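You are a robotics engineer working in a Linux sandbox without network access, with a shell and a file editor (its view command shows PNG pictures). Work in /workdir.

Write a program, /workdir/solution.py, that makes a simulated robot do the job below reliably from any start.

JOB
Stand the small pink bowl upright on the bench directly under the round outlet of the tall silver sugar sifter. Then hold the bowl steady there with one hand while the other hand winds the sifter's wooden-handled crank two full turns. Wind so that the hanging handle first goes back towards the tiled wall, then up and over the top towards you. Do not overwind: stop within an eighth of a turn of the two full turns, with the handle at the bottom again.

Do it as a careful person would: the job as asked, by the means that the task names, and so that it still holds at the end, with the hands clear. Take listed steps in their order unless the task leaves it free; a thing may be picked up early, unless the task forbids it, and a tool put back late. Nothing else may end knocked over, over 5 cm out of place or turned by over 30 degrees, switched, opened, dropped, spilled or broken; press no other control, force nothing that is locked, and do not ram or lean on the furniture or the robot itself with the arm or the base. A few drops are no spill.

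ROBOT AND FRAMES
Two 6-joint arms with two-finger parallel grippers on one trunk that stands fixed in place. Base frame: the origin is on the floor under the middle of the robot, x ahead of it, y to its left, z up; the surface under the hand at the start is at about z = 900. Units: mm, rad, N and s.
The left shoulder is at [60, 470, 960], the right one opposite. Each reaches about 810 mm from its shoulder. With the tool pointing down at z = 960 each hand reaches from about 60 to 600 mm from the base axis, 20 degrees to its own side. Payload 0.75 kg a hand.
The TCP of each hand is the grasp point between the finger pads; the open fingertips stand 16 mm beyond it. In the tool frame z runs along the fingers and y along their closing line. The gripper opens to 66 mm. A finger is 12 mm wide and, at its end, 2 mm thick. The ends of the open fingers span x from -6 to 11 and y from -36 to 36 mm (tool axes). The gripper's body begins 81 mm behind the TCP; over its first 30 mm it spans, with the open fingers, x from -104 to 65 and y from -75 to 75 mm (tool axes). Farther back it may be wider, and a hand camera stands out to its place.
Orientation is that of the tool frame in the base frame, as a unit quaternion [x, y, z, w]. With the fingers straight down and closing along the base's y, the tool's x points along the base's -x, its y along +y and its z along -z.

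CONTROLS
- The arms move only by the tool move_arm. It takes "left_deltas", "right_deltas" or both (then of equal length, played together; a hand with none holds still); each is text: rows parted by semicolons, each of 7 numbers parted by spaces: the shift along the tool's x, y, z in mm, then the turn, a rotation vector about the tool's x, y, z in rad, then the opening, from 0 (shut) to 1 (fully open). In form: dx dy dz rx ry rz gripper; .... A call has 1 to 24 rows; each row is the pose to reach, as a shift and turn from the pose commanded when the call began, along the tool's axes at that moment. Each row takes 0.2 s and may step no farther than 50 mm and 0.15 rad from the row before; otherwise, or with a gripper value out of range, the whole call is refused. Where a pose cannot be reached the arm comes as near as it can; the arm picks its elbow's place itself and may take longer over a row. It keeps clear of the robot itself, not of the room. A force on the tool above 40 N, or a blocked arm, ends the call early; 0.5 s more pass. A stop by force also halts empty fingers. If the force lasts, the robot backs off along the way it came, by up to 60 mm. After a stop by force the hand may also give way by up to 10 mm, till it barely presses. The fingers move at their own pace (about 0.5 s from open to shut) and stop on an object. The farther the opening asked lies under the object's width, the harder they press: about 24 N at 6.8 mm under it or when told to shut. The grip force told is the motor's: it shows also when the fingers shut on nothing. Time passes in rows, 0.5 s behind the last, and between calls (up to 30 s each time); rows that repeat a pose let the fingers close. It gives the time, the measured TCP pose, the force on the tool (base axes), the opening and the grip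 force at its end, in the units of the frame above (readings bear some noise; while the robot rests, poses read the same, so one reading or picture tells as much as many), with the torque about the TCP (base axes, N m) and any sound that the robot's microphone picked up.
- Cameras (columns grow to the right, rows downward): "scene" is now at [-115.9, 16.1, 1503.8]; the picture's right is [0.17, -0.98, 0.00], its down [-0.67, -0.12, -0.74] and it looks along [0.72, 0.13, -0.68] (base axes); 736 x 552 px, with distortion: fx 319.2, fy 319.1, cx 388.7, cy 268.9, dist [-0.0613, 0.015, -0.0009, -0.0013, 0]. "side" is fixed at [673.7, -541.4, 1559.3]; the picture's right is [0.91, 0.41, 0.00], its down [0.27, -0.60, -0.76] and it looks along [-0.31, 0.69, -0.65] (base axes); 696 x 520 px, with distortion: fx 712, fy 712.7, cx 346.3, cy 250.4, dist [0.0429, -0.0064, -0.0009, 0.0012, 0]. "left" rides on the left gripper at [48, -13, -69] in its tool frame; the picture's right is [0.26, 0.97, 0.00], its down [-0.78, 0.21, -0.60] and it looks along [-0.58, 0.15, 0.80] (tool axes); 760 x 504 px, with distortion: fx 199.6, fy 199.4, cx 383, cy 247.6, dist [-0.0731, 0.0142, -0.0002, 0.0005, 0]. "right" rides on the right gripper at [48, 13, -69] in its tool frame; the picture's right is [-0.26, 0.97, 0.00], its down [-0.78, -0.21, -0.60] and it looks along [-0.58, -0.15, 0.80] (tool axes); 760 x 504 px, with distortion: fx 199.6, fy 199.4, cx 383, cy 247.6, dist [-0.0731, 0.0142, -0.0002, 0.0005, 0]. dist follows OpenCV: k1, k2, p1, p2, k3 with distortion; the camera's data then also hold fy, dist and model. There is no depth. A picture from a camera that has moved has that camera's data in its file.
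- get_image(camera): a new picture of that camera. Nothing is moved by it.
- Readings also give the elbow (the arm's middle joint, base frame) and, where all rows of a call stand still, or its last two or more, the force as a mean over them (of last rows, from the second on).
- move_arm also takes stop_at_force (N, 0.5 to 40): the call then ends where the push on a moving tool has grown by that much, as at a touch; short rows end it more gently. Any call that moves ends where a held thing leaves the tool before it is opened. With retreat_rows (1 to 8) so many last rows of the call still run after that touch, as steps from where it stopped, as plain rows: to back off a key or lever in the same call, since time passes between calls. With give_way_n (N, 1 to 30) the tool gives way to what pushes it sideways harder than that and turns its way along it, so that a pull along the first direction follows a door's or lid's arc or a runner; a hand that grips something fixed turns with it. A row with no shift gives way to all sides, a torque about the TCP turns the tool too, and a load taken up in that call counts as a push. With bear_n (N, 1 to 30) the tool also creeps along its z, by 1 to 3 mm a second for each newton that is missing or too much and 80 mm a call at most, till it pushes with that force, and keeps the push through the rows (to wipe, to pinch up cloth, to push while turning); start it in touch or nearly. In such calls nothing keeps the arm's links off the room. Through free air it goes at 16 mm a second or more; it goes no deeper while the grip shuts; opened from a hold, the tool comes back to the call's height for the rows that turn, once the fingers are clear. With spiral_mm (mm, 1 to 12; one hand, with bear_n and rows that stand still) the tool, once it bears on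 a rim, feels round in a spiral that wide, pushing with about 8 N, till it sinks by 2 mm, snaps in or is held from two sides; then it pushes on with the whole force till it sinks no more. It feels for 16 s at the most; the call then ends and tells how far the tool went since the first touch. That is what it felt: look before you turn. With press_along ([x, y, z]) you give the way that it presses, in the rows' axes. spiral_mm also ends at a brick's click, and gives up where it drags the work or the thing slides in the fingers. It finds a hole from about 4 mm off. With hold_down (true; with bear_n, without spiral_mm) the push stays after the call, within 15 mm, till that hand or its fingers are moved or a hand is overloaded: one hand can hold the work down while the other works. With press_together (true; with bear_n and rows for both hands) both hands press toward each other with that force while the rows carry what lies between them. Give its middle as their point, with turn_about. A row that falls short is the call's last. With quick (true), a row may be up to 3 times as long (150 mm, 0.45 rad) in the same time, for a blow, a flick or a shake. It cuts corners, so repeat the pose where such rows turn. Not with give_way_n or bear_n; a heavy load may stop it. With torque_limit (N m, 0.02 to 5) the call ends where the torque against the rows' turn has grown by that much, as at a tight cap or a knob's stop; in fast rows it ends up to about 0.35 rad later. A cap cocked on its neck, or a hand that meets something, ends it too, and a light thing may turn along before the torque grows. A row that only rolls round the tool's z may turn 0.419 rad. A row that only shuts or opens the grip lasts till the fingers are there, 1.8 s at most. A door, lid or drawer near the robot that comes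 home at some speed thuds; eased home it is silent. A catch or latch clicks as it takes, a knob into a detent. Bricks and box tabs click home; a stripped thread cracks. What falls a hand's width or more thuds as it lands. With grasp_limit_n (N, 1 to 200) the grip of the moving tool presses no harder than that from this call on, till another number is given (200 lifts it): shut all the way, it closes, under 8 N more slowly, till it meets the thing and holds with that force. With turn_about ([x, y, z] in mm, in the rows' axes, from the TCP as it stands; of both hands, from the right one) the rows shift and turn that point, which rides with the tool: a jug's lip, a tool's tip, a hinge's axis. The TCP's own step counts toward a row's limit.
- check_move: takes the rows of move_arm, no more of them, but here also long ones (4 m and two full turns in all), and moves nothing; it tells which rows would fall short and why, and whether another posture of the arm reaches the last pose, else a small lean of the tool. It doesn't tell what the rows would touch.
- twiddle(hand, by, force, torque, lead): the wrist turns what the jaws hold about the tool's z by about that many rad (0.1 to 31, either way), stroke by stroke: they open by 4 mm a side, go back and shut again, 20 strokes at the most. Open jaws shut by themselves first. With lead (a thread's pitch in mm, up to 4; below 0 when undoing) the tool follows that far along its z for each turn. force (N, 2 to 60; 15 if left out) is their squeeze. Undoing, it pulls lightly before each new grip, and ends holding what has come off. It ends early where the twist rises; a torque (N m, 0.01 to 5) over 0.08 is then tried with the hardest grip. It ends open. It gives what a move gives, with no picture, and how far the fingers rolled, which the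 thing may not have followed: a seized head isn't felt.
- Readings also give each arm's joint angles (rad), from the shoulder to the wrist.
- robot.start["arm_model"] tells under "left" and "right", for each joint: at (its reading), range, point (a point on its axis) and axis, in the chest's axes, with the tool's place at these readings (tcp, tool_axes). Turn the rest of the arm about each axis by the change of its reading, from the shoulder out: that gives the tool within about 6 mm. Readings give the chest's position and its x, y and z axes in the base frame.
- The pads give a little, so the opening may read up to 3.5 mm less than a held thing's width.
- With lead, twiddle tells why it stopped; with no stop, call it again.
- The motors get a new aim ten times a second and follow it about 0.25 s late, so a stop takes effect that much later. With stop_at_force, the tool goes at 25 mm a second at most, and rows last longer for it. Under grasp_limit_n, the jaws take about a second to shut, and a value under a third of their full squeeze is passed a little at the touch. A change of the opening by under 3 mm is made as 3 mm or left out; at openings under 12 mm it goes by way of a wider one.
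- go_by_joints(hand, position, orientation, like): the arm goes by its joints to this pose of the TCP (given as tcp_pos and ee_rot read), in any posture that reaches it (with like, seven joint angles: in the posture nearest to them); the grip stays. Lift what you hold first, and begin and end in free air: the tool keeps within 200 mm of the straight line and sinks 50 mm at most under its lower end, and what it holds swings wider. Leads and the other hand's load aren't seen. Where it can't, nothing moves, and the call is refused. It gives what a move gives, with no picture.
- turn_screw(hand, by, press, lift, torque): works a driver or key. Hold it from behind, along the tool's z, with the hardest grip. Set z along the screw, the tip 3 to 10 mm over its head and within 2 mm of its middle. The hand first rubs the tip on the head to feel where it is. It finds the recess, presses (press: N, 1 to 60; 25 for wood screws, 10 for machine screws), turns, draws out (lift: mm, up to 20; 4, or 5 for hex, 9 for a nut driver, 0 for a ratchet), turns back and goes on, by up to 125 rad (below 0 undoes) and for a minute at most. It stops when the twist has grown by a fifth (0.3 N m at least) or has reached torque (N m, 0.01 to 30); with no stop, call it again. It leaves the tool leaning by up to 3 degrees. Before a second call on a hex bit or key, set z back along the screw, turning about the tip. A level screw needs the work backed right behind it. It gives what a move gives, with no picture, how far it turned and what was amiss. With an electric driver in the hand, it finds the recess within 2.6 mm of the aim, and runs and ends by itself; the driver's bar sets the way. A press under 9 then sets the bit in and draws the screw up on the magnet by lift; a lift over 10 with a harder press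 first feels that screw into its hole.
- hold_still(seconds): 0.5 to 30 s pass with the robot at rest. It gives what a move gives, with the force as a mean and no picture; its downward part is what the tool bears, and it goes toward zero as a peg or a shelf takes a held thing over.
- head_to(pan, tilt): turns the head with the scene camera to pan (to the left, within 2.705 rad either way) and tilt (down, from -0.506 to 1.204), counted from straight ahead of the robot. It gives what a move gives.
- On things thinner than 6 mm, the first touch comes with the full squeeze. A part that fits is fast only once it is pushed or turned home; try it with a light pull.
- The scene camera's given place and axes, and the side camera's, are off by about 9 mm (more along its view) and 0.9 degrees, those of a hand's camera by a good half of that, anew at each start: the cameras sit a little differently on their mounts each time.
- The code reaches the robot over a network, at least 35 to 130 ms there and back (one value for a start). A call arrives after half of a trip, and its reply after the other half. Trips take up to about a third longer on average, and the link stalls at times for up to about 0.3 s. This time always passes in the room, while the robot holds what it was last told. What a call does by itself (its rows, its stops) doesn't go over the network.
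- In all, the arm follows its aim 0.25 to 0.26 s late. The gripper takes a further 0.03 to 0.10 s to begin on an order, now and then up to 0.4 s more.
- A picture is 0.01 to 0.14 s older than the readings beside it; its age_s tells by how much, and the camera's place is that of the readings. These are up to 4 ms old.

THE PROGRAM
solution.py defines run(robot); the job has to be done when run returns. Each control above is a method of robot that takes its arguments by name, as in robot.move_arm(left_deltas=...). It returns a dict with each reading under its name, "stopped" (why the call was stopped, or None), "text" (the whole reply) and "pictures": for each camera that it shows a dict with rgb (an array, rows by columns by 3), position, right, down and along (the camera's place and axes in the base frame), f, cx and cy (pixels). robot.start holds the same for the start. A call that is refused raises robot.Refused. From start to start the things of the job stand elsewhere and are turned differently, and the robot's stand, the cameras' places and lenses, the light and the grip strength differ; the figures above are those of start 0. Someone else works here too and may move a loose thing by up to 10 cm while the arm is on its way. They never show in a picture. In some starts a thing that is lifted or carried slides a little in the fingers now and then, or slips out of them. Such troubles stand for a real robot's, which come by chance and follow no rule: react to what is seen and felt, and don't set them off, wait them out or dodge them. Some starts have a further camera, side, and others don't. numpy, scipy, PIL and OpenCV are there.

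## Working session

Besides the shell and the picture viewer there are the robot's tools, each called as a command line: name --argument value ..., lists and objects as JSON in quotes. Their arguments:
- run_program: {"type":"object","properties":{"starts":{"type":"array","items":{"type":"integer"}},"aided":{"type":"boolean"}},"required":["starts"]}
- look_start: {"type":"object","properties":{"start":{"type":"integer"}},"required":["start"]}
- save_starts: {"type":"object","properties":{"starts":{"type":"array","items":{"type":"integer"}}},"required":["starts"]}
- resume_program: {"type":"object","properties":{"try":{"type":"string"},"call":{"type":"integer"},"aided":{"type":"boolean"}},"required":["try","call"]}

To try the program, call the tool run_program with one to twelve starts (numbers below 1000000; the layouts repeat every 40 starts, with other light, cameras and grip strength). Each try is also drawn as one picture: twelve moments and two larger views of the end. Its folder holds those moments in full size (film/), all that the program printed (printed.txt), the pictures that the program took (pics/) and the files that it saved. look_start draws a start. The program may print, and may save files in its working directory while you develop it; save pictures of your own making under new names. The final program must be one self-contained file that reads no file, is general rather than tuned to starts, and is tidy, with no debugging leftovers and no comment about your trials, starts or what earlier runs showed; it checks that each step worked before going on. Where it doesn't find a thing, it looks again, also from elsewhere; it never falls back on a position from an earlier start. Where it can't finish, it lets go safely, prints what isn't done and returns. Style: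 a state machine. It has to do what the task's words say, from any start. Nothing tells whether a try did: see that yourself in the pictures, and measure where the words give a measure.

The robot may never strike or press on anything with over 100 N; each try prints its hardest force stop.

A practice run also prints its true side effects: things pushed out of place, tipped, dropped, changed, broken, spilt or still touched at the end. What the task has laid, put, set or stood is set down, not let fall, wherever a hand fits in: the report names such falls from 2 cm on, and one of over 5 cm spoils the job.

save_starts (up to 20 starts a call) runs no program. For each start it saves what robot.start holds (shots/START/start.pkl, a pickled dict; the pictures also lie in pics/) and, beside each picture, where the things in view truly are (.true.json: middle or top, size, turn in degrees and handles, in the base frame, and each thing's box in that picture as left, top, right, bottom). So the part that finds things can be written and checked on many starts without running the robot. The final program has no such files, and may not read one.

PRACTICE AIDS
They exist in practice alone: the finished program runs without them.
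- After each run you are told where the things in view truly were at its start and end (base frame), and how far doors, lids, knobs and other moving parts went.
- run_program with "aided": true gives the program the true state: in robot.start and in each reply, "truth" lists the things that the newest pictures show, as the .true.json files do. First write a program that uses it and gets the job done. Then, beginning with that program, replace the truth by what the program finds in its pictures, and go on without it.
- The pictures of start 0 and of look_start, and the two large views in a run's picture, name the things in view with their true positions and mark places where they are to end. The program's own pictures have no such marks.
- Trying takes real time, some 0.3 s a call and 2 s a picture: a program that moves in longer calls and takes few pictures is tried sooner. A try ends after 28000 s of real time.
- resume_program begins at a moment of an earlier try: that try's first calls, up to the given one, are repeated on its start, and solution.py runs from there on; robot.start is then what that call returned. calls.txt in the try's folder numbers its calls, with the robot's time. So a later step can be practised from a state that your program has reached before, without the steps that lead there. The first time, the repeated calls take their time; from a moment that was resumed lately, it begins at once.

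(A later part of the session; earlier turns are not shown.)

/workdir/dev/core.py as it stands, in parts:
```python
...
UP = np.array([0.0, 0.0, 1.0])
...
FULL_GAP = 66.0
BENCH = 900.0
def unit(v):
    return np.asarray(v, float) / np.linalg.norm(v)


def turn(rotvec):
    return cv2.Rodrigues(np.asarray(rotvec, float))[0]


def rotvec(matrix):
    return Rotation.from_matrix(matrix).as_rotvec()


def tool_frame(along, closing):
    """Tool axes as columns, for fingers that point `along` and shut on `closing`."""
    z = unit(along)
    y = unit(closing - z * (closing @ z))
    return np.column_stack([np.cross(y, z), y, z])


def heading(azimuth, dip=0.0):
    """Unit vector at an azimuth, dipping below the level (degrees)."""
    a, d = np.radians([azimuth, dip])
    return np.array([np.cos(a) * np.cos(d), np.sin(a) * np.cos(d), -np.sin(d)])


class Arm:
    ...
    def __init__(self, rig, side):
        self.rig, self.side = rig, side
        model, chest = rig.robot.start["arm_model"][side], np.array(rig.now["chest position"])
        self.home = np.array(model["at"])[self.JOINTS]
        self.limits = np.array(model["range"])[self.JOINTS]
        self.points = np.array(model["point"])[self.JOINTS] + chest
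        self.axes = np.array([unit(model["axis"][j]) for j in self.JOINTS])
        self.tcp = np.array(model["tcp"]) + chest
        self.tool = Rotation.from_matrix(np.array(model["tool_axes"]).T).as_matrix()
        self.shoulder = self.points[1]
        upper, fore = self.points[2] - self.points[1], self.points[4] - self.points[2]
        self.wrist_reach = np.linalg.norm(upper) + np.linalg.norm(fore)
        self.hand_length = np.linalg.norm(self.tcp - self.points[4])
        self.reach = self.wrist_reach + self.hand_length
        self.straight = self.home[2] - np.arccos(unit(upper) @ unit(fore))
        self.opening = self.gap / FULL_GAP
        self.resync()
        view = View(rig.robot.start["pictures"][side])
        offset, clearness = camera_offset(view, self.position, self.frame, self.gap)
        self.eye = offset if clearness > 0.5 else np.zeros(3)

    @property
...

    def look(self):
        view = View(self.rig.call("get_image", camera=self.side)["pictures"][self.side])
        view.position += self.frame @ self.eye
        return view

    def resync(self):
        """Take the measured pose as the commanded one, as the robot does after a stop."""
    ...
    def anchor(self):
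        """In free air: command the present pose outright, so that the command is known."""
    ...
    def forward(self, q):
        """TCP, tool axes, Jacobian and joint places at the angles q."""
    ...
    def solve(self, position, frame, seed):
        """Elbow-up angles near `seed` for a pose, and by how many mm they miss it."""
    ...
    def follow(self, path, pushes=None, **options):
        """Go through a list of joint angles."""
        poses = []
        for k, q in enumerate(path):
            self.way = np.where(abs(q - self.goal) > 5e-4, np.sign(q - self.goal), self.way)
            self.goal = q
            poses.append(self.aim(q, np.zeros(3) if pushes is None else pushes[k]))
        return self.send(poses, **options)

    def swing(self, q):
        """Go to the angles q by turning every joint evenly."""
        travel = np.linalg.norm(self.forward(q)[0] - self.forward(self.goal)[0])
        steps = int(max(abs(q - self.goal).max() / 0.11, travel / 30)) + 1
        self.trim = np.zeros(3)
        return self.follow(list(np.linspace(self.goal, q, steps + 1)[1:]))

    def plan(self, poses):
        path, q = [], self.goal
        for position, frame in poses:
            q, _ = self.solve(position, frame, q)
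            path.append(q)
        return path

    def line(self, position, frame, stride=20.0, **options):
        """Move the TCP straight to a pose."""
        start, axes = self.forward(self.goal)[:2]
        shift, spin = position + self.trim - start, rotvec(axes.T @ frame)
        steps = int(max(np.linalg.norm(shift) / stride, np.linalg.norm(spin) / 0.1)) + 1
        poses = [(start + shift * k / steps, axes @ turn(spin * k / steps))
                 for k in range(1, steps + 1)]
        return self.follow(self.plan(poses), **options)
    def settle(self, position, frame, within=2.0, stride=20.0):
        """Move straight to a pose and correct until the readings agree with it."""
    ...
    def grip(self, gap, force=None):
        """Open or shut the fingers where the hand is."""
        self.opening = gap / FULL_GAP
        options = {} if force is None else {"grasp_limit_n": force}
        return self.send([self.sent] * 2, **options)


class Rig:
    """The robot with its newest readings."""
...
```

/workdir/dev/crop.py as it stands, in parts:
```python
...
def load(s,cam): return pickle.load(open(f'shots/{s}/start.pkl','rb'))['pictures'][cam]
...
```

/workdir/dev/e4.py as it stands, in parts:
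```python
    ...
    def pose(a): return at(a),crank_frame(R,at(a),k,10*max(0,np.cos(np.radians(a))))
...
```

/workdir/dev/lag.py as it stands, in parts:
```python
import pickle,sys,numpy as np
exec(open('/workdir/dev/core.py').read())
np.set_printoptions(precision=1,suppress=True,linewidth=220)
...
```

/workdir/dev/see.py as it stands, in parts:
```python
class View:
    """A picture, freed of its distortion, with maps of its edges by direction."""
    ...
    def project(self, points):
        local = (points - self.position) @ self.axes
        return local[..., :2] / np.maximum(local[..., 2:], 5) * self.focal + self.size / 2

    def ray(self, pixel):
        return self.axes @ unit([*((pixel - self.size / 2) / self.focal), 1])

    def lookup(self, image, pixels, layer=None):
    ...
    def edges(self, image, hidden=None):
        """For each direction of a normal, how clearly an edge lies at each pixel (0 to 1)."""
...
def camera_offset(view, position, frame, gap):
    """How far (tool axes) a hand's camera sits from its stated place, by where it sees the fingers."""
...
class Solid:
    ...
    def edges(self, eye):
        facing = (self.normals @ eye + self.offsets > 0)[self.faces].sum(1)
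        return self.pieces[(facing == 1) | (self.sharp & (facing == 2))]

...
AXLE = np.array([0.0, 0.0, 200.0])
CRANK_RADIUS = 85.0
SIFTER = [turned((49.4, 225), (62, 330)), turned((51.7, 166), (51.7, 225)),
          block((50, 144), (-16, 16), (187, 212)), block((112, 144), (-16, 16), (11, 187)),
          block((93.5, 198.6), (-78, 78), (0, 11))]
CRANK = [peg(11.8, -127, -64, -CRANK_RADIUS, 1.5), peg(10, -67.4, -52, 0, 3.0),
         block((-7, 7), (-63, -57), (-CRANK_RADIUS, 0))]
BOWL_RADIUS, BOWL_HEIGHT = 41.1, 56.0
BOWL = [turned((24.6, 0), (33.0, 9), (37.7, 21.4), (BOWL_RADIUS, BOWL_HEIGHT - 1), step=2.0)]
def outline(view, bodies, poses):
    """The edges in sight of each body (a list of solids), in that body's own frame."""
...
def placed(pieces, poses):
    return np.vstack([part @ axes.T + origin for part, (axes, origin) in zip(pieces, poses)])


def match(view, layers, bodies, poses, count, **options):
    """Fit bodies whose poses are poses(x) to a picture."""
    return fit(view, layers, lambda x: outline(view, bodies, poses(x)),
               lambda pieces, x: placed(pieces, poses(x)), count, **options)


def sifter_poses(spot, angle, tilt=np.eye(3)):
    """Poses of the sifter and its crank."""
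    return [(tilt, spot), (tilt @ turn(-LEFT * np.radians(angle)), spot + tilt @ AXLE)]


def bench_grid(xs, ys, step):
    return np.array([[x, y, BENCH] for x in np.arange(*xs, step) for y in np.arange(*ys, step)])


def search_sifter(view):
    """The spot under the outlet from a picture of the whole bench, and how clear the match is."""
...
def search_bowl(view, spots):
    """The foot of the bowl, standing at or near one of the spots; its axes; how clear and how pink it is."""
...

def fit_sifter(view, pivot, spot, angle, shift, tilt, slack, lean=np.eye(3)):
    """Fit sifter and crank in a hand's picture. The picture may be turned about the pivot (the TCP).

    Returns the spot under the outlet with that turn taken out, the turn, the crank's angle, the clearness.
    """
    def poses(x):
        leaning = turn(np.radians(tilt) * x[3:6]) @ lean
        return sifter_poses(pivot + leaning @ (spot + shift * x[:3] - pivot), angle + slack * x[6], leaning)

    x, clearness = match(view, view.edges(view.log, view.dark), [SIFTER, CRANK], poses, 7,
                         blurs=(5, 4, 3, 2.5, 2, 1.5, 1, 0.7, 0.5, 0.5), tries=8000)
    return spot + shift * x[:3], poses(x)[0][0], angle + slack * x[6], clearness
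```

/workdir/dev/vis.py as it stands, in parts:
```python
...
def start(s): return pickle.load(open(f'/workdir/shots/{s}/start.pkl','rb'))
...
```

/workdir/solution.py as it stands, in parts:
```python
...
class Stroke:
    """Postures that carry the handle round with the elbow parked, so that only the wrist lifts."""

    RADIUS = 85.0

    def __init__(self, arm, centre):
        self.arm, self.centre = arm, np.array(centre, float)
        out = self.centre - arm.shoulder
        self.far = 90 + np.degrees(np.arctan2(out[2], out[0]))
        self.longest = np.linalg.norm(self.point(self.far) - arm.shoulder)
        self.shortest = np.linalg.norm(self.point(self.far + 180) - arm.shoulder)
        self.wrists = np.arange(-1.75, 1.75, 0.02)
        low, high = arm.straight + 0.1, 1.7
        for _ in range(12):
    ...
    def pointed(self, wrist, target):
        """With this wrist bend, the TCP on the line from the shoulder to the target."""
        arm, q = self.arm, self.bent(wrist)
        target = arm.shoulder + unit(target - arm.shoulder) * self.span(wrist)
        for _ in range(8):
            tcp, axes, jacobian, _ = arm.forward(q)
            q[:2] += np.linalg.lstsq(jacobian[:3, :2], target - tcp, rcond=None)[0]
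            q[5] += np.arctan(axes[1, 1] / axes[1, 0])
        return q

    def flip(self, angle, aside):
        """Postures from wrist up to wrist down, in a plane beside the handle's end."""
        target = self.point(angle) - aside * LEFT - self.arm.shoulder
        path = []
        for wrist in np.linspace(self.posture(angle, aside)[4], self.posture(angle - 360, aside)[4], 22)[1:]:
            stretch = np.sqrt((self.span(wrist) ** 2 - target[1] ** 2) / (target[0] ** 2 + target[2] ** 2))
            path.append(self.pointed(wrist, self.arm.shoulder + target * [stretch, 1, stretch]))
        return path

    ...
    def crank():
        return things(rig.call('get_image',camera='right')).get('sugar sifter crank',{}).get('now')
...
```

```bash
cd /workdir && python - <<'EOF'
s=open('dev/core.py').read()
s=s.replace('''        view = View(rig.robot.start["pictures"][side])
        offset, clearness = camera_offset(view, self.position, self.frame, self.gap)
        self.eye = offset if clearness > 0.5 else np.zeros(3)
''','')
s=s.replace('''    def look(self):
        view = View(self.rig.call("get_image", camera=self.side)["pictures"][self.side])
        view.position += self.frame @ self.eye
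        return view

''','')
s=s.replace('''            self.way = np.where(abs(q - self.goal) > 5e-4, np.sign(q - self.goal), self.way)
''','''            moving = abs(q - self.goal) > 5e-4
            self.way = np.where(moving, np.sign(q - self.goal), self.way)
            if moving[1] != moving[2]:
                self.way[1:3] = np.where(moving[1:3], 1, 0.5) * self.way[1 if moving[1] else 2]
''')
a=s.index('    def swing'); b=s.index('    def plan')
s=s[:a]+'''    def swing(self, q):
        """Go to the angles q by turning every joint evenly.

        Near full stretch, shoulder and elbow turning against each other read as a great force,
        so there they take turns, the one that lifts first.
        """
        corners, change = [self.goal], q - self.goal
        stairs = int(abs(change[2]) / 0.22) + 1
        for step in np.linspace(self.goal, q, stairs + 1)[1:]:
            if change[1] * change[2] < 0 and min(step[2], corners[-1][2]) < 0.85:
                lowering = np.arange(6) == (1 if change[1] > 0 else 2)
                corners += [np.where(lowering, corners[-1], step)] * 2 + [step]
            corners.append(step)
        path = []
        for a, b in zip(corners[:-1], corners[1:]):
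            travel = np.linalg.norm(self.forward(b)[0] - self.forward(a)[0])
            path += list(np.linspace(a, b, int(max(abs(b - a).max() / 0.11, travel / 36)) + 2)[1:])
        self.trim = np.zeros(3)
        return self.follow(path)

'''+s[b:]
open('dev/core.py','w').write(s)

s=open('dev/see.py').read()
s=s.replace('''    def ray(self, pixel):
        return self.axes @ unit([*((pixel - self.size / 2) / self.focal), 1])
''','''    def rotate(self, rotation, pivot):
        self.position, self.axes = pivot + rotation @ (self.position - pivot), rotation @ self.axes
''')
a=s.index('def fit_sifter')
s=s[:a]+'''def fit_sifter(view, pivot, spot, angle, shift, tilt, slack):
    """Fit sifter and crank in a hand's picture, which may be turned about the pivot (the TCP).

    Returns the spot under the outlet with that turn taken out, the turn, the crank's angle, the clearness.
    """
    def poses(x):
        lean = turn(np.radians(tilt) * x[3:6])
        return sifter_poses(pivot + lean @ (spot + shift * x[:3] - pivot), angle + slack * x[6], lean)

    x, clearness = match(view, view.edges(view.log, view.dark), [SIFTER, CRANK], poses, 7,
                         blurs=(5, 4, 3, 2.5, 2, 1.5, 1, 0.7, 0.5, 0.5), tries=8000)
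    return spot + shift * x[:3], poses(x)[0][0], angle + slack * x[6], clearness


class Eye:
    """A hand's camera. It keeps how the hand truly leans, and the sifter's place in that arm's readings."""

    def __init__(self, arm):
        self.arm, self.lean, self.spot = arm, np.eye(3), None
        view = View(arm.rig.robot.start["pictures"][arm.side])
        offset, clearness = camera_offset(view, arm.position, arm.frame, arm.gap)
        self.offset = offset if clearness > 0.5 else np.zeros(3)

    def look(self):
        arm = self.arm
        view = View(arm.rig.call("get_image", camera=arm.side)["pictures"][arm.side])
        view.position += arm.frame @ self.offset
        view.rotate(self.lean.T, arm.position)
        return view

    def sight(self, view, angle, shift, tilt, slack):
        """Learn from the sifter in a picture. Returns the crank's angle, or None if it isn't clear."""
        spot, lean, angle, clearness = fit_sifter(view, self.arm.position, self.spot, angle, shift, tilt, slack)
        note_sifter(self, view, spot, lean, angle, clearness)  #dbg
        if clearness < 0.3:
            return None
        self.spot, self.lean = spot, self.lean @ lean
        view.rotate(lean.T, self.arm.position)
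        return angle
'''
open('dev/see.py','w').write(s)
EOF
cat > dev/bowl.py <<'EOF'


FLARE = np.radians(7.0)
RIM_POSTURE = [0.6, 0.3, 1.5, -0.4, 0.8, -2.6]
HAND = np.array([[x, y, z] for xs, ys, zs in (((40, 60), (-22, -4), (-62, -82)),
                                              ((0, 22), (-75, -40, 0, 40, 75), (-81,)),
                                              ((30,), (-30, 0, 30), (-130, -190)))
                 for x in xs for y in ys for z in zs], float)


def rim_pose(arm, foot, dip):
    """TCP and tool axes for a pinch on the left side of the rim, with the hand's camera on top."""
    out = foot - arm.shoulder
    azimuth = np.degrees(np.arctan2(out[1], out[0])) + 16 * np.sign(arm.shoulder[1])
    side, along = heading(azimuth + 90), heading(azimuth, dip)
    closing = UP * np.sin(FLARE) - side * np.cos(FLARE)
    return (foot + side * 38.8 + UP * (BOWL_HEIGHT - 4),
            tool_frame(along - closing * (along @ closing), closing))


def clearance(position, frame, spot):
    """The least distance of the hand from the sifter's drum and hanging crank."""
    x, y, z = (HAND @ frame.T + position - spot).T
    beside, below = np.hypot(x, y) - np.interp(z, [225, 330], [52, 62]), 166 - z
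    drum = np.where((beside > 0) & (below > 0), np.hypot(beside, below), np.maximum(beside, below))
    handle = np.linalg.norm([x, y - np.clip(y, -127, -64), z - 115], axis=0) - 12
    bar = np.linalg.norm([x, y + 60, z - np.clip(z, 115, 200)], axis=0) - 7
    return min(drum.min(), handle.min(), bar.min())


def choose_dip(arm, feet, spot, dips, margin):
    """The steepest dip at which the hand reaches a bowl at all these feet, clear of the sifter."""
    choices = []
    for dip in dips:
        poses = [rim_pose(arm, foot, dip) for foot in feet]
        solved = [arm.solve(*pose, RIM_POSTURE) for pose in poses]
        if all(miss < 1 for _, miss in solved):
            room = min(clearance(position + 10 * UP, frame, spot) for position, frame in poses)
            bend = min(q[2] for q, _ in solved)
            choices.append((min(room - margin, 0) + 20 * min(bend - 0.95, 0), dip))
    return max(choices)[1] if choices else None
EOF
cat > dev/stroke.py <<'EOF'


class Stroke:
    """Postures that carry the handle round with the elbow parked, so that only the wrist lifts.

    The hand hangs down over the near half of the circle, straightens towards the far point and
    bends up behind the handle to the top. There it has to let go and bend down again.
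    """

    GRIP = -107.0
    TOP = 192.0

    def __init__(self, arm, spot):
        self.arm, self.spot = arm, spot
        out = spot + AXLE - arm.shoulder
        self.far = 90 + np.degrees(np.arctan2(out[2], out[0]))
        self.wrists = np.arange(-1.75, 1.75, 0.02)
        longest = self.distance(self.far)
        low, high = arm.straight + 0.1, 1.7
        for _ in range(12):
            self.elbow = (low + high) / 2
            if max(self.span(w) for w in self.wrists[50:95:2]) > longest:
                low = self.elbow
            else:
                high = self.elbow
        self.spans = np.array([self.span(w) for w in self.wrists])

    def point(self, angle, aside=0.0):
        a = np.radians(angle)
        return self.spot + AXLE + [CRANK_RADIUS * np.sin(a), self.GRIP - aside, -CRANK_RADIUS * np.cos(a)]

    def distance(self, angle, aside=0.0):
        return np.linalg.norm(self.point(angle, aside) - self.arm.shoulder)

    def bent(self, wrist):
        return np.array([0.6, 0.6, self.elbow, 0.4 * np.tanh((wrist / 0.6) ** 3), wrist, 1.57])

    def span(self, wrist):
        return np.linalg.norm(self.arm.forward(self.bent(wrist))[0] - self.arm.shoulder)

    def wrist(self, angle, aside):
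        top, distance = self.spans.argmax(), self.distance(angle, aside)
        shortest, longest = self.distance(self.far + 180), self.distance(self.far)
        distance -= (longest - self.spans[top]) * (max(0.0, distance - shortest) / (longest - shortest)) ** 3
        part = slice(top + 1) if angle > self.far else slice(None, top - 1, -1)
        return np.interp(distance, self.spans[part], self.wrists[part])

    def posture(self, angle, aside=0.0):
        """Joint angles at a crank angle, with the hand `aside` mm out along the handle's axis."""
        return self.pointed(self.wrist(angle, aside), self.point(angle, aside))

    def pointed(self, wrist, target):
        """With this wrist bend, the TCP on the line from the shoulder to the target."""
        arm, q, free = self.arm, self.bent(wrist), [0, 1]
        target = arm.shoulder + unit(target - arm.shoulder) * self.span(wrist)
        lowest = arm.limits[1, 1] - 0.04
        for step in range(14):
            if step == 6 and q[1] > lowest:
                q[1], free = lowest, [0, 2, 4]
            tcp, axes, jacobian, _ = arm.forward(q)
            q[free] += np.linalg.lstsq(jacobian[:3, free], target - tcp, rcond=None)[0]
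            q[5] += np.arctan(axes[1, 1] / axes[1, 0])
        return q

    def flip(self, angle, aside):
        """Postures from wrist up to wrist down, in a plane beside the handle's end."""
        target, path = self.point(angle, aside) - self.arm.shoulder, []
        for wrist in np.linspace(self.wrist(angle, aside), self.wrist(angle - 360, aside), 22)[1:]:
            stretch = np.sqrt((self.span(wrist) ** 2 - target[1] ** 2) / (target[0] ** 2 + target[2] ** 2))
            path.append(self.pointed(wrist, self.arm.shoulder + target * [stretch, 1, stretch]))
        return path

    def push(self, q, angle):
        """The force, mostly across the pads, that drives the crank with one newton."""
        tangent, closing = heading(0, -angle), self.arm.forward(q)[1][:, 1]
        share = tangent @ closing
        return (closing * share + 0.25 * tangent) / (share * share + 0.25)
EOF
cat > dev/job.py <<'EOF'


class Job:
    """The job as a state machine: each state is a method that returns the next one."""

    REST = {"left": np.array([0.64, -0.49, 1.96, -0.1, 1.06, -2.8]),
            "right": np.array([0.37, -0.3, 2.43, -0.28, -0.6, 1.79])}
    GAZES = [(0.08, 0.65), (-0.15, 0.75), (0.3, 0.75)]
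    GATE = np.array([-125.0, -20.0, 0.0])
    LIFT = 12.0
    TURNS = 720.0

    def __init__(self, robot):
        self.rig = Rig(robot)
        self.left, self.right = self.rig.left, self.rig.right
        self.left_eye, self.right_eye = Eye(self.left), Eye(self.right)
        self.bowl = self.stroke = None
        self.dip, self.homing = 60, False
        self.angle, self.laps, self.drive = 0.0, 0.0, 5.0

    def run(self):
        state, visits = self.survey, {}
        while state:
            visits[state] = visits.get(state, 0) + 1
            if visits[state] > 9:
                state = self.give_up("no success in the step " + state.__name__)
            note_state(self, state)  #dbg
            state = state()

    def give_up(self, reason):
        print("Not done:", reason)
        return self.finish

    def finish(self):
        return None

    def overviews(self):
        for pan, tilt in self.GAZES:
            self.rig.call("head_to", pan=pan, tilt=tilt)
            yield View(self.rig.call("get_image", camera="scene")["pictures"]["scene"])

    def go(self, position, frame, within=2.0, stride=20.0):
        """Bring the left hand to a true pose."""
        return self.left.settle(position, self.left_eye.lean @ frame, within, stride)

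    def see_bowl(self, view, spots):
        """Look for the bowl at these spots and note where it is."""
        foot, axes, clearness, pink = search_bowl(view, spots)
        note_bowl(self, view, foot, axes, clearness, pink)  #dbg
        if clearness < 0.2 or pink < 0.4:
            return False
        self.bowl = foot + (axes[:, 2] - UP) * BOWL_HEIGHT
        return True

    def watch(self, reach, sifter):
        """Take a picture with the left hand. Returns how far the bowl is from where it was thought, or None."""
        view, before = self.left_eye.look(), self.bowl
        if sifter:
            self.left_eye.sight(view, 0, 4, 1.5, 1)
        spots = bench_grid((-reach, reach), (-reach, reach), reach / 30) + before - BENCH * UP
        return np.linalg.norm(self.bowl - before) if self.see_bowl(view, spots) else None

    def survey(self):
        """Take the hands out of the head's view and find the sifter."""
        for arm in (self.left, self.right):
            arm.anchor()
            arm.swing(self.REST[arm.side])
        for view in self.overviews():
            spot, clearness = search_sifter(view)
            print("scene sifter", spot, clearness)  #dbg
            if clearness > 0.3:
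                self.left_eye.spot = self.right_eye.spot = spot
                return self.find_bowl
        return self.give_up("the sifter was not found")

    def find_bowl(self):
        """Look for the bowl with the head, then at it and the sifter with the left hand."""
        self.left.swing(self.REST["left"])
        spot = self.left_eye.spot
        spots = bench_grid((spot[0] - 420, spot[0] + 60), (spot[1] - 280, spot[1] + 320), 5.0)
        found = any(self.see_bowl(view, spots) for view in self.overviews())
        self.go(*rim_pose(self.left, spot + [-240, 90, 140], 25), 10, 30)
        view = self.left_eye.look()
        self.left_eye.sight(view, 0, 12, 3, 1)
        if self.see_bowl(view, spots) or found:
            return self.take_bowl
        return self.find_bowl

    def take_bowl(self):
        """Come down on the rim in stages, looking again at each, and pinch it."""
        arm, spot = self.left, self.left_eye.spot
        offset = (self.bowl - spot)[:2]
        along = np.clip(offset @ self.GATE[:2] / (self.GATE @ self.GATE), 0, 1)
        self.homing = np.linalg.norm(offset - along * self.GATE[:2]) < 25
        if self.homing:
            self.dip = choose_dip(arm, np.linspace(self.bowl, spot, 4), spot, (36, 39, 42, 45), 8)
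        else:
            self.dip = choose_dip(arm, np.linspace(self.bowl, spot + self.GATE, 4), spot, range(35, 61, 5), 20)
        print("dip", self.dip, "homing", self.homing)  #dbg
        if self.dip is None:
            return self.give_up("the bowl or its place is out of reach")
        arm.opening = 30 / FULL_GAP
        for back, reach in ((100, 150), (42, 120), (0, 60)):
            position, frame = rim_pose(arm, self.bowl, self.dip)
            if not self.go(position - back * frame[:, 2], frame, 2 + back / 20, 10 + back / 5):
                return self.back_off
            moved = self.watch(reach, self.homing)
            if moved is None:
                return self.back_off
            if moved > 12 + 0.2 * back:
                self.withdraw()
                return self.take_bowl
        position, frame = rim_pose(arm, self.bowl, self.dip)
        if np.linalg.norm(position - arm.position) > 2.5:
            self.go(position, frame, 1.5)
        arm.grip(0, 20)
        return self.carry_bowl if arm.gap < 12 else self.back_off

    def withdraw(self):
        """Open the left hand and draw it out of the bowl."""
        arm = self.left
        if arm.opening == 0:
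            arm.grip(28)
        position, frame = arm.position, arm.frame
        if position[2] < BENCH + BOWL_HEIGHT + 45:
            arm.line(position - 60 * frame[:, 2], frame, 12)
            arm.anchor()

    def back_off(self):
        """After a mishap: get clear of the bowl and look for it anew."""
        self.withdraw()
        if self.watch(150, False) is not None:
            return self.take_bowl
        self.left.line(self.left.position + [-60, 20, 60], self.left.frame)
        return self.find_bowl

    def carry_bowl(self):
        """Carry the bowl just above the bench, to the gate before the sifter or from there under the outlet."""
        arm, height = self.left, self.bowl[2]
        foot = self.bowl + self.LIFT * UP
        for _ in range(10):
            if not self.go(*rim_pose(arm, foot, self.dip), 3, 12):
                return self.back_off
            self.bowl = foot
            moved = self.watch(30, self.homing)
            if moved is None or moved > 15:
                break
            rest = (self.left_eye.spot + (0 if self.homing else self.GATE) - self.bowl) * [1, 1, 0]
            if np.linalg.norm(rest) < (3 if self.homing else 10):
                break
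            foot = foot + rest * min(1, 80 / np.linalg.norm(rest))
        foot[2] = height - 2
        if not self.go(*rim_pose(arm, foot, self.dip), 3, 4):
            return self.back_off
        self.bowl = self.bowl - self.LIFT * UP
        return self.check_bowl

    def check_bowl(self):
        """Let the bowl stand by itself and see where it is; under the outlet, take hold of it again."""
        arm = self.left
        arm.grip(26)
        if self.watch(40, self.homing) is None:
            return self.back_off
        miss = np.linalg.norm((self.bowl - self.left_eye.spot)[:2])
        print("miss", miss)  #dbg
        if miss > 8:
            self.withdraw()
            return self.take_bowl
        self.go(*rim_pose(arm, self.bowl, self.dip), 1.5)
        arm.grip(0, 10)
        moved = self.watch(30, False)
        if moved is None or moved > 8:
            return self.back_off
        return self.take_handle

    def take_handle(self):
        """Bring the right hand beside the handle's end, slide it on along the handle and pinch."""
        arm, eye = self.right, self.right_eye
        arm.opening = 50 / FULL_GAP
        if self.stroke is None:
            eye.spot = self.left_eye.spot
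            self.stroke = Stroke(arm, eye.spot)
            arm.swing(self.stroke.posture(0, 90))
            if self.see_crank(10, 3, 3) is None:
                return self.give_up("the crank was not found")
            self.stroke = Stroke(arm, eye.spot)
        phase = self.angle - self.laps
        arm.swing(self.stroke.posture(phase, 60))
        self.see_crank(5, 2.5, 6)
        phase = self.angle - self.laps
        if not arm.follow([self.stroke.posture(phase, aside) for aside in (45, 30, 15, 0)]):
            return self.drop_handle
        arm.grip(0, 6)
        print("handle gap", arm.gap)  #dbg
        return self.wind if 17 < arm.gap < 28 else self.drop_handle

    def see_crank(self, shift, tilt, slack):
        angle = self.right_eye.sight(self.right_eye.look(), self.angle, shift, tilt, slack)
        if angle is not None:
            self.angle, self.stroke.spot = angle, self.right_eye.spot
        return angle

    def wind(self):
        """Carry the handle round in steps, checking each, up to the top or to the end of the two turns."""
        arm, stroke = self.right, self.stroke
        phase, end = self.angle - self.laps, min(stroke.TOP, self.TURNS - self.laps)
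        for target in np.linspace(phase, end, int(abs(end - phase) / 31) + 2)[1:]:
            angles = np.linspace(phase, target, 5)[1:]
            path = [stroke.posture(a) for a in angles]
            pinch = 10 if -110 < target < 5 else 5
            went = arm.follow(path, [self.drive * stroke.push(q, a) for q, a in zip(path, angles)],
                              grasp_limit_n=pinch)
            phase, self.angle = target, target + self.laps
            self.see_crank(3, 1.5, 6 if went else 20)
            lag = target + self.laps - self.angle
            note_wind(self, target, lag)  #dbg
            if not went or abs(lag) > 20:
                break
            self.drive = np.clip(self.drive + 0.08 * lag, 2, 9)
        return self.drop_handle

    def drop_handle(self):
        """Open the right hand and slide it off the handle's end; at the top, bend it down again."""
        arm, stroke = self.right, self.stroke
        phase = self.angle - self.laps
        arm.follow([stroke.posture(phase)] * 2)
        arm.grip(50)
        arm.follow([stroke.posture(phase, aside) for aside in (20, 45, 75)])
        arm.anchor()
        self.see_crank(5, 2, 6)
        if self.angle > self.TURNS - 15:
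            return self.let_go
        if self.angle - self.laps > stroke.TOP - 20:
            arm.follow(stroke.flip(self.angle - self.laps, 75))
            self.laps += 360
        return self.take_handle

    def let_go(self):
        self.right.swing(self.REST["right"])
        self.withdraw()
        self.watch(40, True)
        self.left.line(self.left.position + [-80, 40, 50], self.left.frame)
        return self.finish


def run(robot):
    robot = spy = Spy(robot)  #dbg
    Job(robot).run()
    spy.save()  #dbg
EOF
cat > dev/spy.py <<'EOF'


import pickle as _pk, os as _os, time as _time
np.set_printoptions(precision=1, suppress=True, linewidth=220)
TRUE={}; SPY=[None]
class Spy:
    """development only: records every reply"""
    def __init__(s, robot):
        s.r=robot; s.start=robot.start; s.Refused=robot.Refused; s.log=[('start',{}, {k:v for k,v in robot.start.items() if k!='pictures'})]
        SPY[0]=s; TRUE.update(things(robot.start)); s.states={}
    def __getattr__(s, name):
        def f(**k):
            r=getattr(s.r,name)(**k); d={a:b for a,b in r.items() if a!='pictures'}
            d['cams']={c:{a:b for a,b in p.items() if a!='rgb'} for c,p in r.get('pictures',{}).items()}
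            s.log.append((name,k,d)); TRUE.update(things(r))
            if r.get('stopped'): print('   STOP call',len(s.log)-1,r['stopped'][:150])
            return r
        return f
    def save(s): _pk.dump(s.log,open('log.pkl','wb')); _pk.dump(s.states,open('states.pkl','wb'))
def things(r):
    return {a['name']:a for a in r.get('truth',[]) or []}
def _n(): return len(SPY[0].log)-1
def _true(name,key): return TRUE.get(name,{}).get(key)
def _paint(view,sets,tag):
    im=np.clip(view.rgb[:,:,::-1]*(200/view.white),0,255).astype(np.uint8)
    f='ov_%03d.jpg'%_n()
    if _os.path.exists(f): im=cv2.imread(f)
    for pts,c in sets:
        for u,v in view.project(pts.mean(1)): cv2.circle(im,(int(round(u)),int(round(v))),1,c,-1)
    cv2.imwrite(f,im)
def _plain(o): return {k:v for k,v in o.__dict__.items() if k not in ('rig','arm','left','right','left_eye','right_eye','stroke','hand','eye','eyes') and not callable(v)}
def note_state(job,state):
    print('== %s  call %d t=%.0f'%(state.__name__,_n(),job.rig.now['time_s']))
    import copy
    SPY[0].states[(_n(),state.__name__)]=copy.deepcopy({k:(None if o is None else _plain(o)) for k,o in (('job',job),('left',job.left),('right',job.right),('left_eye',job.left_eye),('right_eye',job.right_eye),('stroke',job.stroke))})
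    SPY[0].save()
def note_sifter(eye,view,spot,lean,angle,clearness):
    p=eye.arm.position; S=_true('sugar sifter stand','top')
    poses=sifter_poses(p+lean@(spot-p),angle,lean); _paint(view,[(placed(outline(view,[SIFTER,CRANK],poses),poses),(0,255,0))],'s')
    print('  %d %s sifter %s lean %s angle %.0f (true %s) clear %.2f'%(_n(),eye.arm.side,spot if S is None else spot-np.array(S),np.degrees(rotvec(eye.lean@lean)),angle,_true('sugar sifter crank','now'),clearness))
def note_bowl(job,view,foot,axes,clearness,pink):
    B=_true('small bowl','centre'); poses=[(axes,foot)]; _paint(view,[(placed(outline(view,[BOWL],poses),poses),(255,255,0))],'b')
    c=foot+axes[:,2]*56-28*UP
    print('  %d bowl %s tilt %.0f clear %.2f pink %.2f | true %s tilt %s err %s | tcp %s gap %.1f'%(_n(),c,np.degrees(np.arccos(axes[2,2])),clearness,pink,B,_true('small bowl','tilt'),None if B is None else c-np.array(B),job.left.position,job.left.gap))
def note_wind(job,target,lag):
    arm=job.right; a=job.angle; end=job.stroke.point(a,127+job.stroke.GRIP); loc=(job.right_eye.lean.T@arm.frame).T@(end-arm.position)
    print('     wind to %.0f lag %.1f drive %.1f end-in-tool %s gap %.1f f %s q %s'%(target,lag,job.drive,loc,arm.gap,np.round(job.rig.now['right_force']),np.round(arm.angles*100)))
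def resume(robot, run, call, name):
    """development only: the Job at a moment of an earlier try"""
    log=_pk.load(open('/workdir/runs/%s/log.pkl'%run,'rb'))[:call+1]; now={}
    for n,k,d in log: now.update(d); TRUE.update(things(d))
    now.update({k:v for k,v in robot.start.items() if v is not None and k!='pictures'})
    now['pictures']=_pk.load(open('/workdir/shots/0/start.pkl','rb'))['pictures']
    spy=Spy(robot); spy.start=now; spy.log=list(log); job=Job(spy)
    st=_pk.load(open('/workdir/runs/%s/states.pkl'%run,'rb'))[(call,name)]
    for k,o in (('job',job),('left',job.left),('right',job.right),('left_eye',job.left_eye),('right_eye',job.right_eye)): o.__dict__.update(st[k])
    if st['stroke'] is not None: job.stroke=Stroke(job.right,st['stroke']['spot']); job.stroke.__dict__.update(st['stroke'])
    return spy,job
EOF
cat > dev/build.py <<'EOF'
import sys,re
mode=sys.argv[1]
s=''.join(open('/workdir/dev/%s.py'%f).read() for f in ('core','see','bowl','stroke','job'))
if mode=='final':
    s=''.join(l for l in s.splitlines(True) if not l.rstrip().endswith('#dbg'))
else:
    s+=open('/workdir/dev/spy.py').read()
    if mode=='resume':
        run,call,name=sys.argv[2:5]
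        s+='''
def run(robot):
    spy,job=resume(robot,%r,%s,%r)
    job.survey=getattr(job,%r)
    job.run(); spy.save()
'''%(run,call,name,sys.argv[5] if len(sys.argv)>5 and not sys.argv[5].endswith('.py') else name)
    for f in sys.argv[2:]:
        if f.endswith('.py'): s+=open(f).read()
compile(s,'solution.py','exec')
open('/workdir/solution.py','w').write(s)
EOF
python dev/build.py dev && wc solution.py
```

```text
  965  5347 45753 solution.py
```

run_program --starts '[0]' --aided true

```text
start 0: the program ran to its end; ended at 281 s after 219 calls; force stops 0; side effects: none; picture: runs/016_start0/film.png
truly, at the start (base frame, mm): small bowl middle [428.0, -53.0, 928.0], turned 69.0 degrees; sugar sifter stand top [590.0, 20.0, 900.0], turned -180.0 degrees; sugar sifter crank middle [590.0, -65.0, 1033.0], turned to 0.0 degrees (shut 0.0, open 360.0); egg wash bowl middle [390.0, -200.0, 920.0], turned 180.0 degrees; plum pastry middle [369.0, 210.0, 915.0]; chilled pie in its tin middle [512.0, -200.0, 915.0], turned 180.0 degrees; poppy seed mill crank middle [590.0, 345.0, 1033.0], turned to 0.0 degrees (shut 0.0, open 360.0)
truly, at the end (base frame, mm): small bowl middle [596.0, 24.0, 928.0], turned 132.0 degrees; sugar sifter stand top [590.0, 20.0, 900.0], turned -180.0 degrees; sugar sifter crank middle [585.0, -65.0, 1033.0], turned to 715.6 degrees (shut 0.0, open 360.0); plum pastry middle [369.0, 210.0, 915.0]; egg wash bowl middle [390.0, -200.0, 920.0], turned 180.0 degrees; chilled pie in its tin middle [512.0, -200.0, 915.0], turned 180.0 degrees; poppy seed mill crank middle [590.0, 345.0, 1033.0], turned to 0.0 degrees (shut 0.0, open 360.0); rolling pin middle [530.0, -500.0, 928.0], turned -90.0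 degrees; glazing brush middle [685.0, -210.0, 906.0], turned -90.0 degrees; dough ball middle [710.0, -380.0, 919.0]; small steel bowl middle [590.0, 430.0, 930.0], turned 180.0 degrees; dough ball middle [710.0, -500.0, 920.0]; baking tray middle [740.0, -500.0, 908.0], turned -90.0 degrees; nozzle drawer middle [381.0, -400.0, 697.0], slid to 0.0 (shut 0.0, open 370.0)
truly, parts that move: sugar sifter crank turns from 0 (shut) to 360 (open) degrees: 0 at the start, -2.7 to 718.3 on the way, 715.6 at the end; poppy seed mill crank turns from 0 (shut) to 360 (open) degrees: 0 at the start, 0 to 0 on the way, 0 at the end; nozzle drawer slides from 0 (shut) to 370 (open) mm: 0 at the start, 0 to 0 on the way, 0 at the end
 clear 0.53
     wind to 163 lag -1.8 drive 6.2 end-in-tool [ -7.2  -1.2 -11.3] gap 23.1 f [-14. -14.   0.] q [  50.   72.  114.  -40. -106.  135.]
   STOP call 185 stopped in row 4 (right hand): the held thing left the tool; the commanded pose is now the measured one
  186 right sifter [ 2.8  1.6 -0.4] lean [1.2 3.3 2.6] angle 556 (true 557.1) clear 0.51
     wind to 192 lag -4.5 drive 6.0 end-in-tool [-10.5  -1.4 -16.8] gap 20.8 f [-9. -5. -2.] q [  52.   77.  114.  -40. -136.  112.]
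== drop_handle  call 186 t=232
  191 right sifter [2.6 3.9 5.9] lean [-0.3  5.7  3.4] angle 556 (true 558.5) clear 0.73
== take_handle  call 192 t=243
  194 right sifter [ 3.3  1.5 -1.2] lean [ 2.4  2.6 -1.2] angle 560 (true 558.5) clear 0.51
handle gap 23.4
== wind  call 196 t=249
  198 right sifter [1.1 0.4 1.4] lean [ 2.1  2.9 -1.7] angle 588 (true 586.3) clear 0.44
     wind to -133 lag -1.3 drive 6.0 end-in-tool [-15.6  -2.4 -14.3] gap 24.1 f [17. 12.  7.] q [ 60.  30. 114.  38.  75. 171.]
  200 right sifter [0.2 0.4 3.5] lean [ 1.1  3.1 -2.6] angle 619 (true 616.7) clear 0.37
     wind to -107 lag -6.1 drive 5.9 end-in-tool [-16.4  -2.4 -13.5] gap 23.8 f [-1. -4.  2.] q [ 61.  33. 114.  40.  92. 185.]
  202 right sifter [-1.5  0.5  2.6] lean [ 1.4  2.9 -3.1] angle 645 (true 643.2) clear 0.39
     wind to -80 lag -5.1 drive 5.4 end-in-tool [-18.7  -2.4  -8.6] gap 23.8 f [1. 2. 6.] q [ 60.  38. 114.  40.  98. 192.]
  204 right sifter [-0.5  0.8 -0.7] lean [ 1.  2. -3.] angle 666 (true 665.9) clear 0.51
     wind to -53 lag 0.9 drive 5.0 end-in-tool [-16.   -2.2 -10.9] gap 23.4 f [-1.  5.  7.] q [ 59.  44. 114.  40.  95. 191.]
  206 right sifter [ 0.6  1.1 -1.2] lean [ 1.3  2.2 -2.8] angle 692 (true 692.7) clear 0.50
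     wind to -27 lag 1.4 drive 5.1 end-in-tool [-13.6  -2.2 -14. ] gap 22.1 f [-12.  -2.  -0.] q [ 57.  51. 114.  40.  82. 182.]
  208 right sifter [ 2.4  1.1 -1.1] lean [ 2.2  2.4 -2.3] angle 717 (true 718.3) clear 0.54
     wind to 0 lag 3.5 drive 5.2 end-in-tool [-12.8  -2.2 -15.6] gap 20.8 f [-12.  -7.   0.] q [ 57.  56. 114.  32.  61. 175.]
== drop_handle  call 208 t=264
  213 right sifter [ 4.1  3.2 -7.7] lean [ 1.9  1.6 -2.7] angle 713 (true 715.6) clear 0.60
== let_go  call 213 t=269
  218 left sifter [ -7.6 -12.9   0.2] lean [ 2.9 -3.  -1.8] angle -2 (true 715.6) clear 0.59
  218 bowl [592.7   9.5 926.3] tilt 2 clear 0.63 pink 0.83 | true [596.0, 24.0, 928.0] tilt 0 err [ -3.3 -14.5  -1.7] | tcp [554.   65.8 991.3] gap 27.4
== finish  call 219 t=281
```

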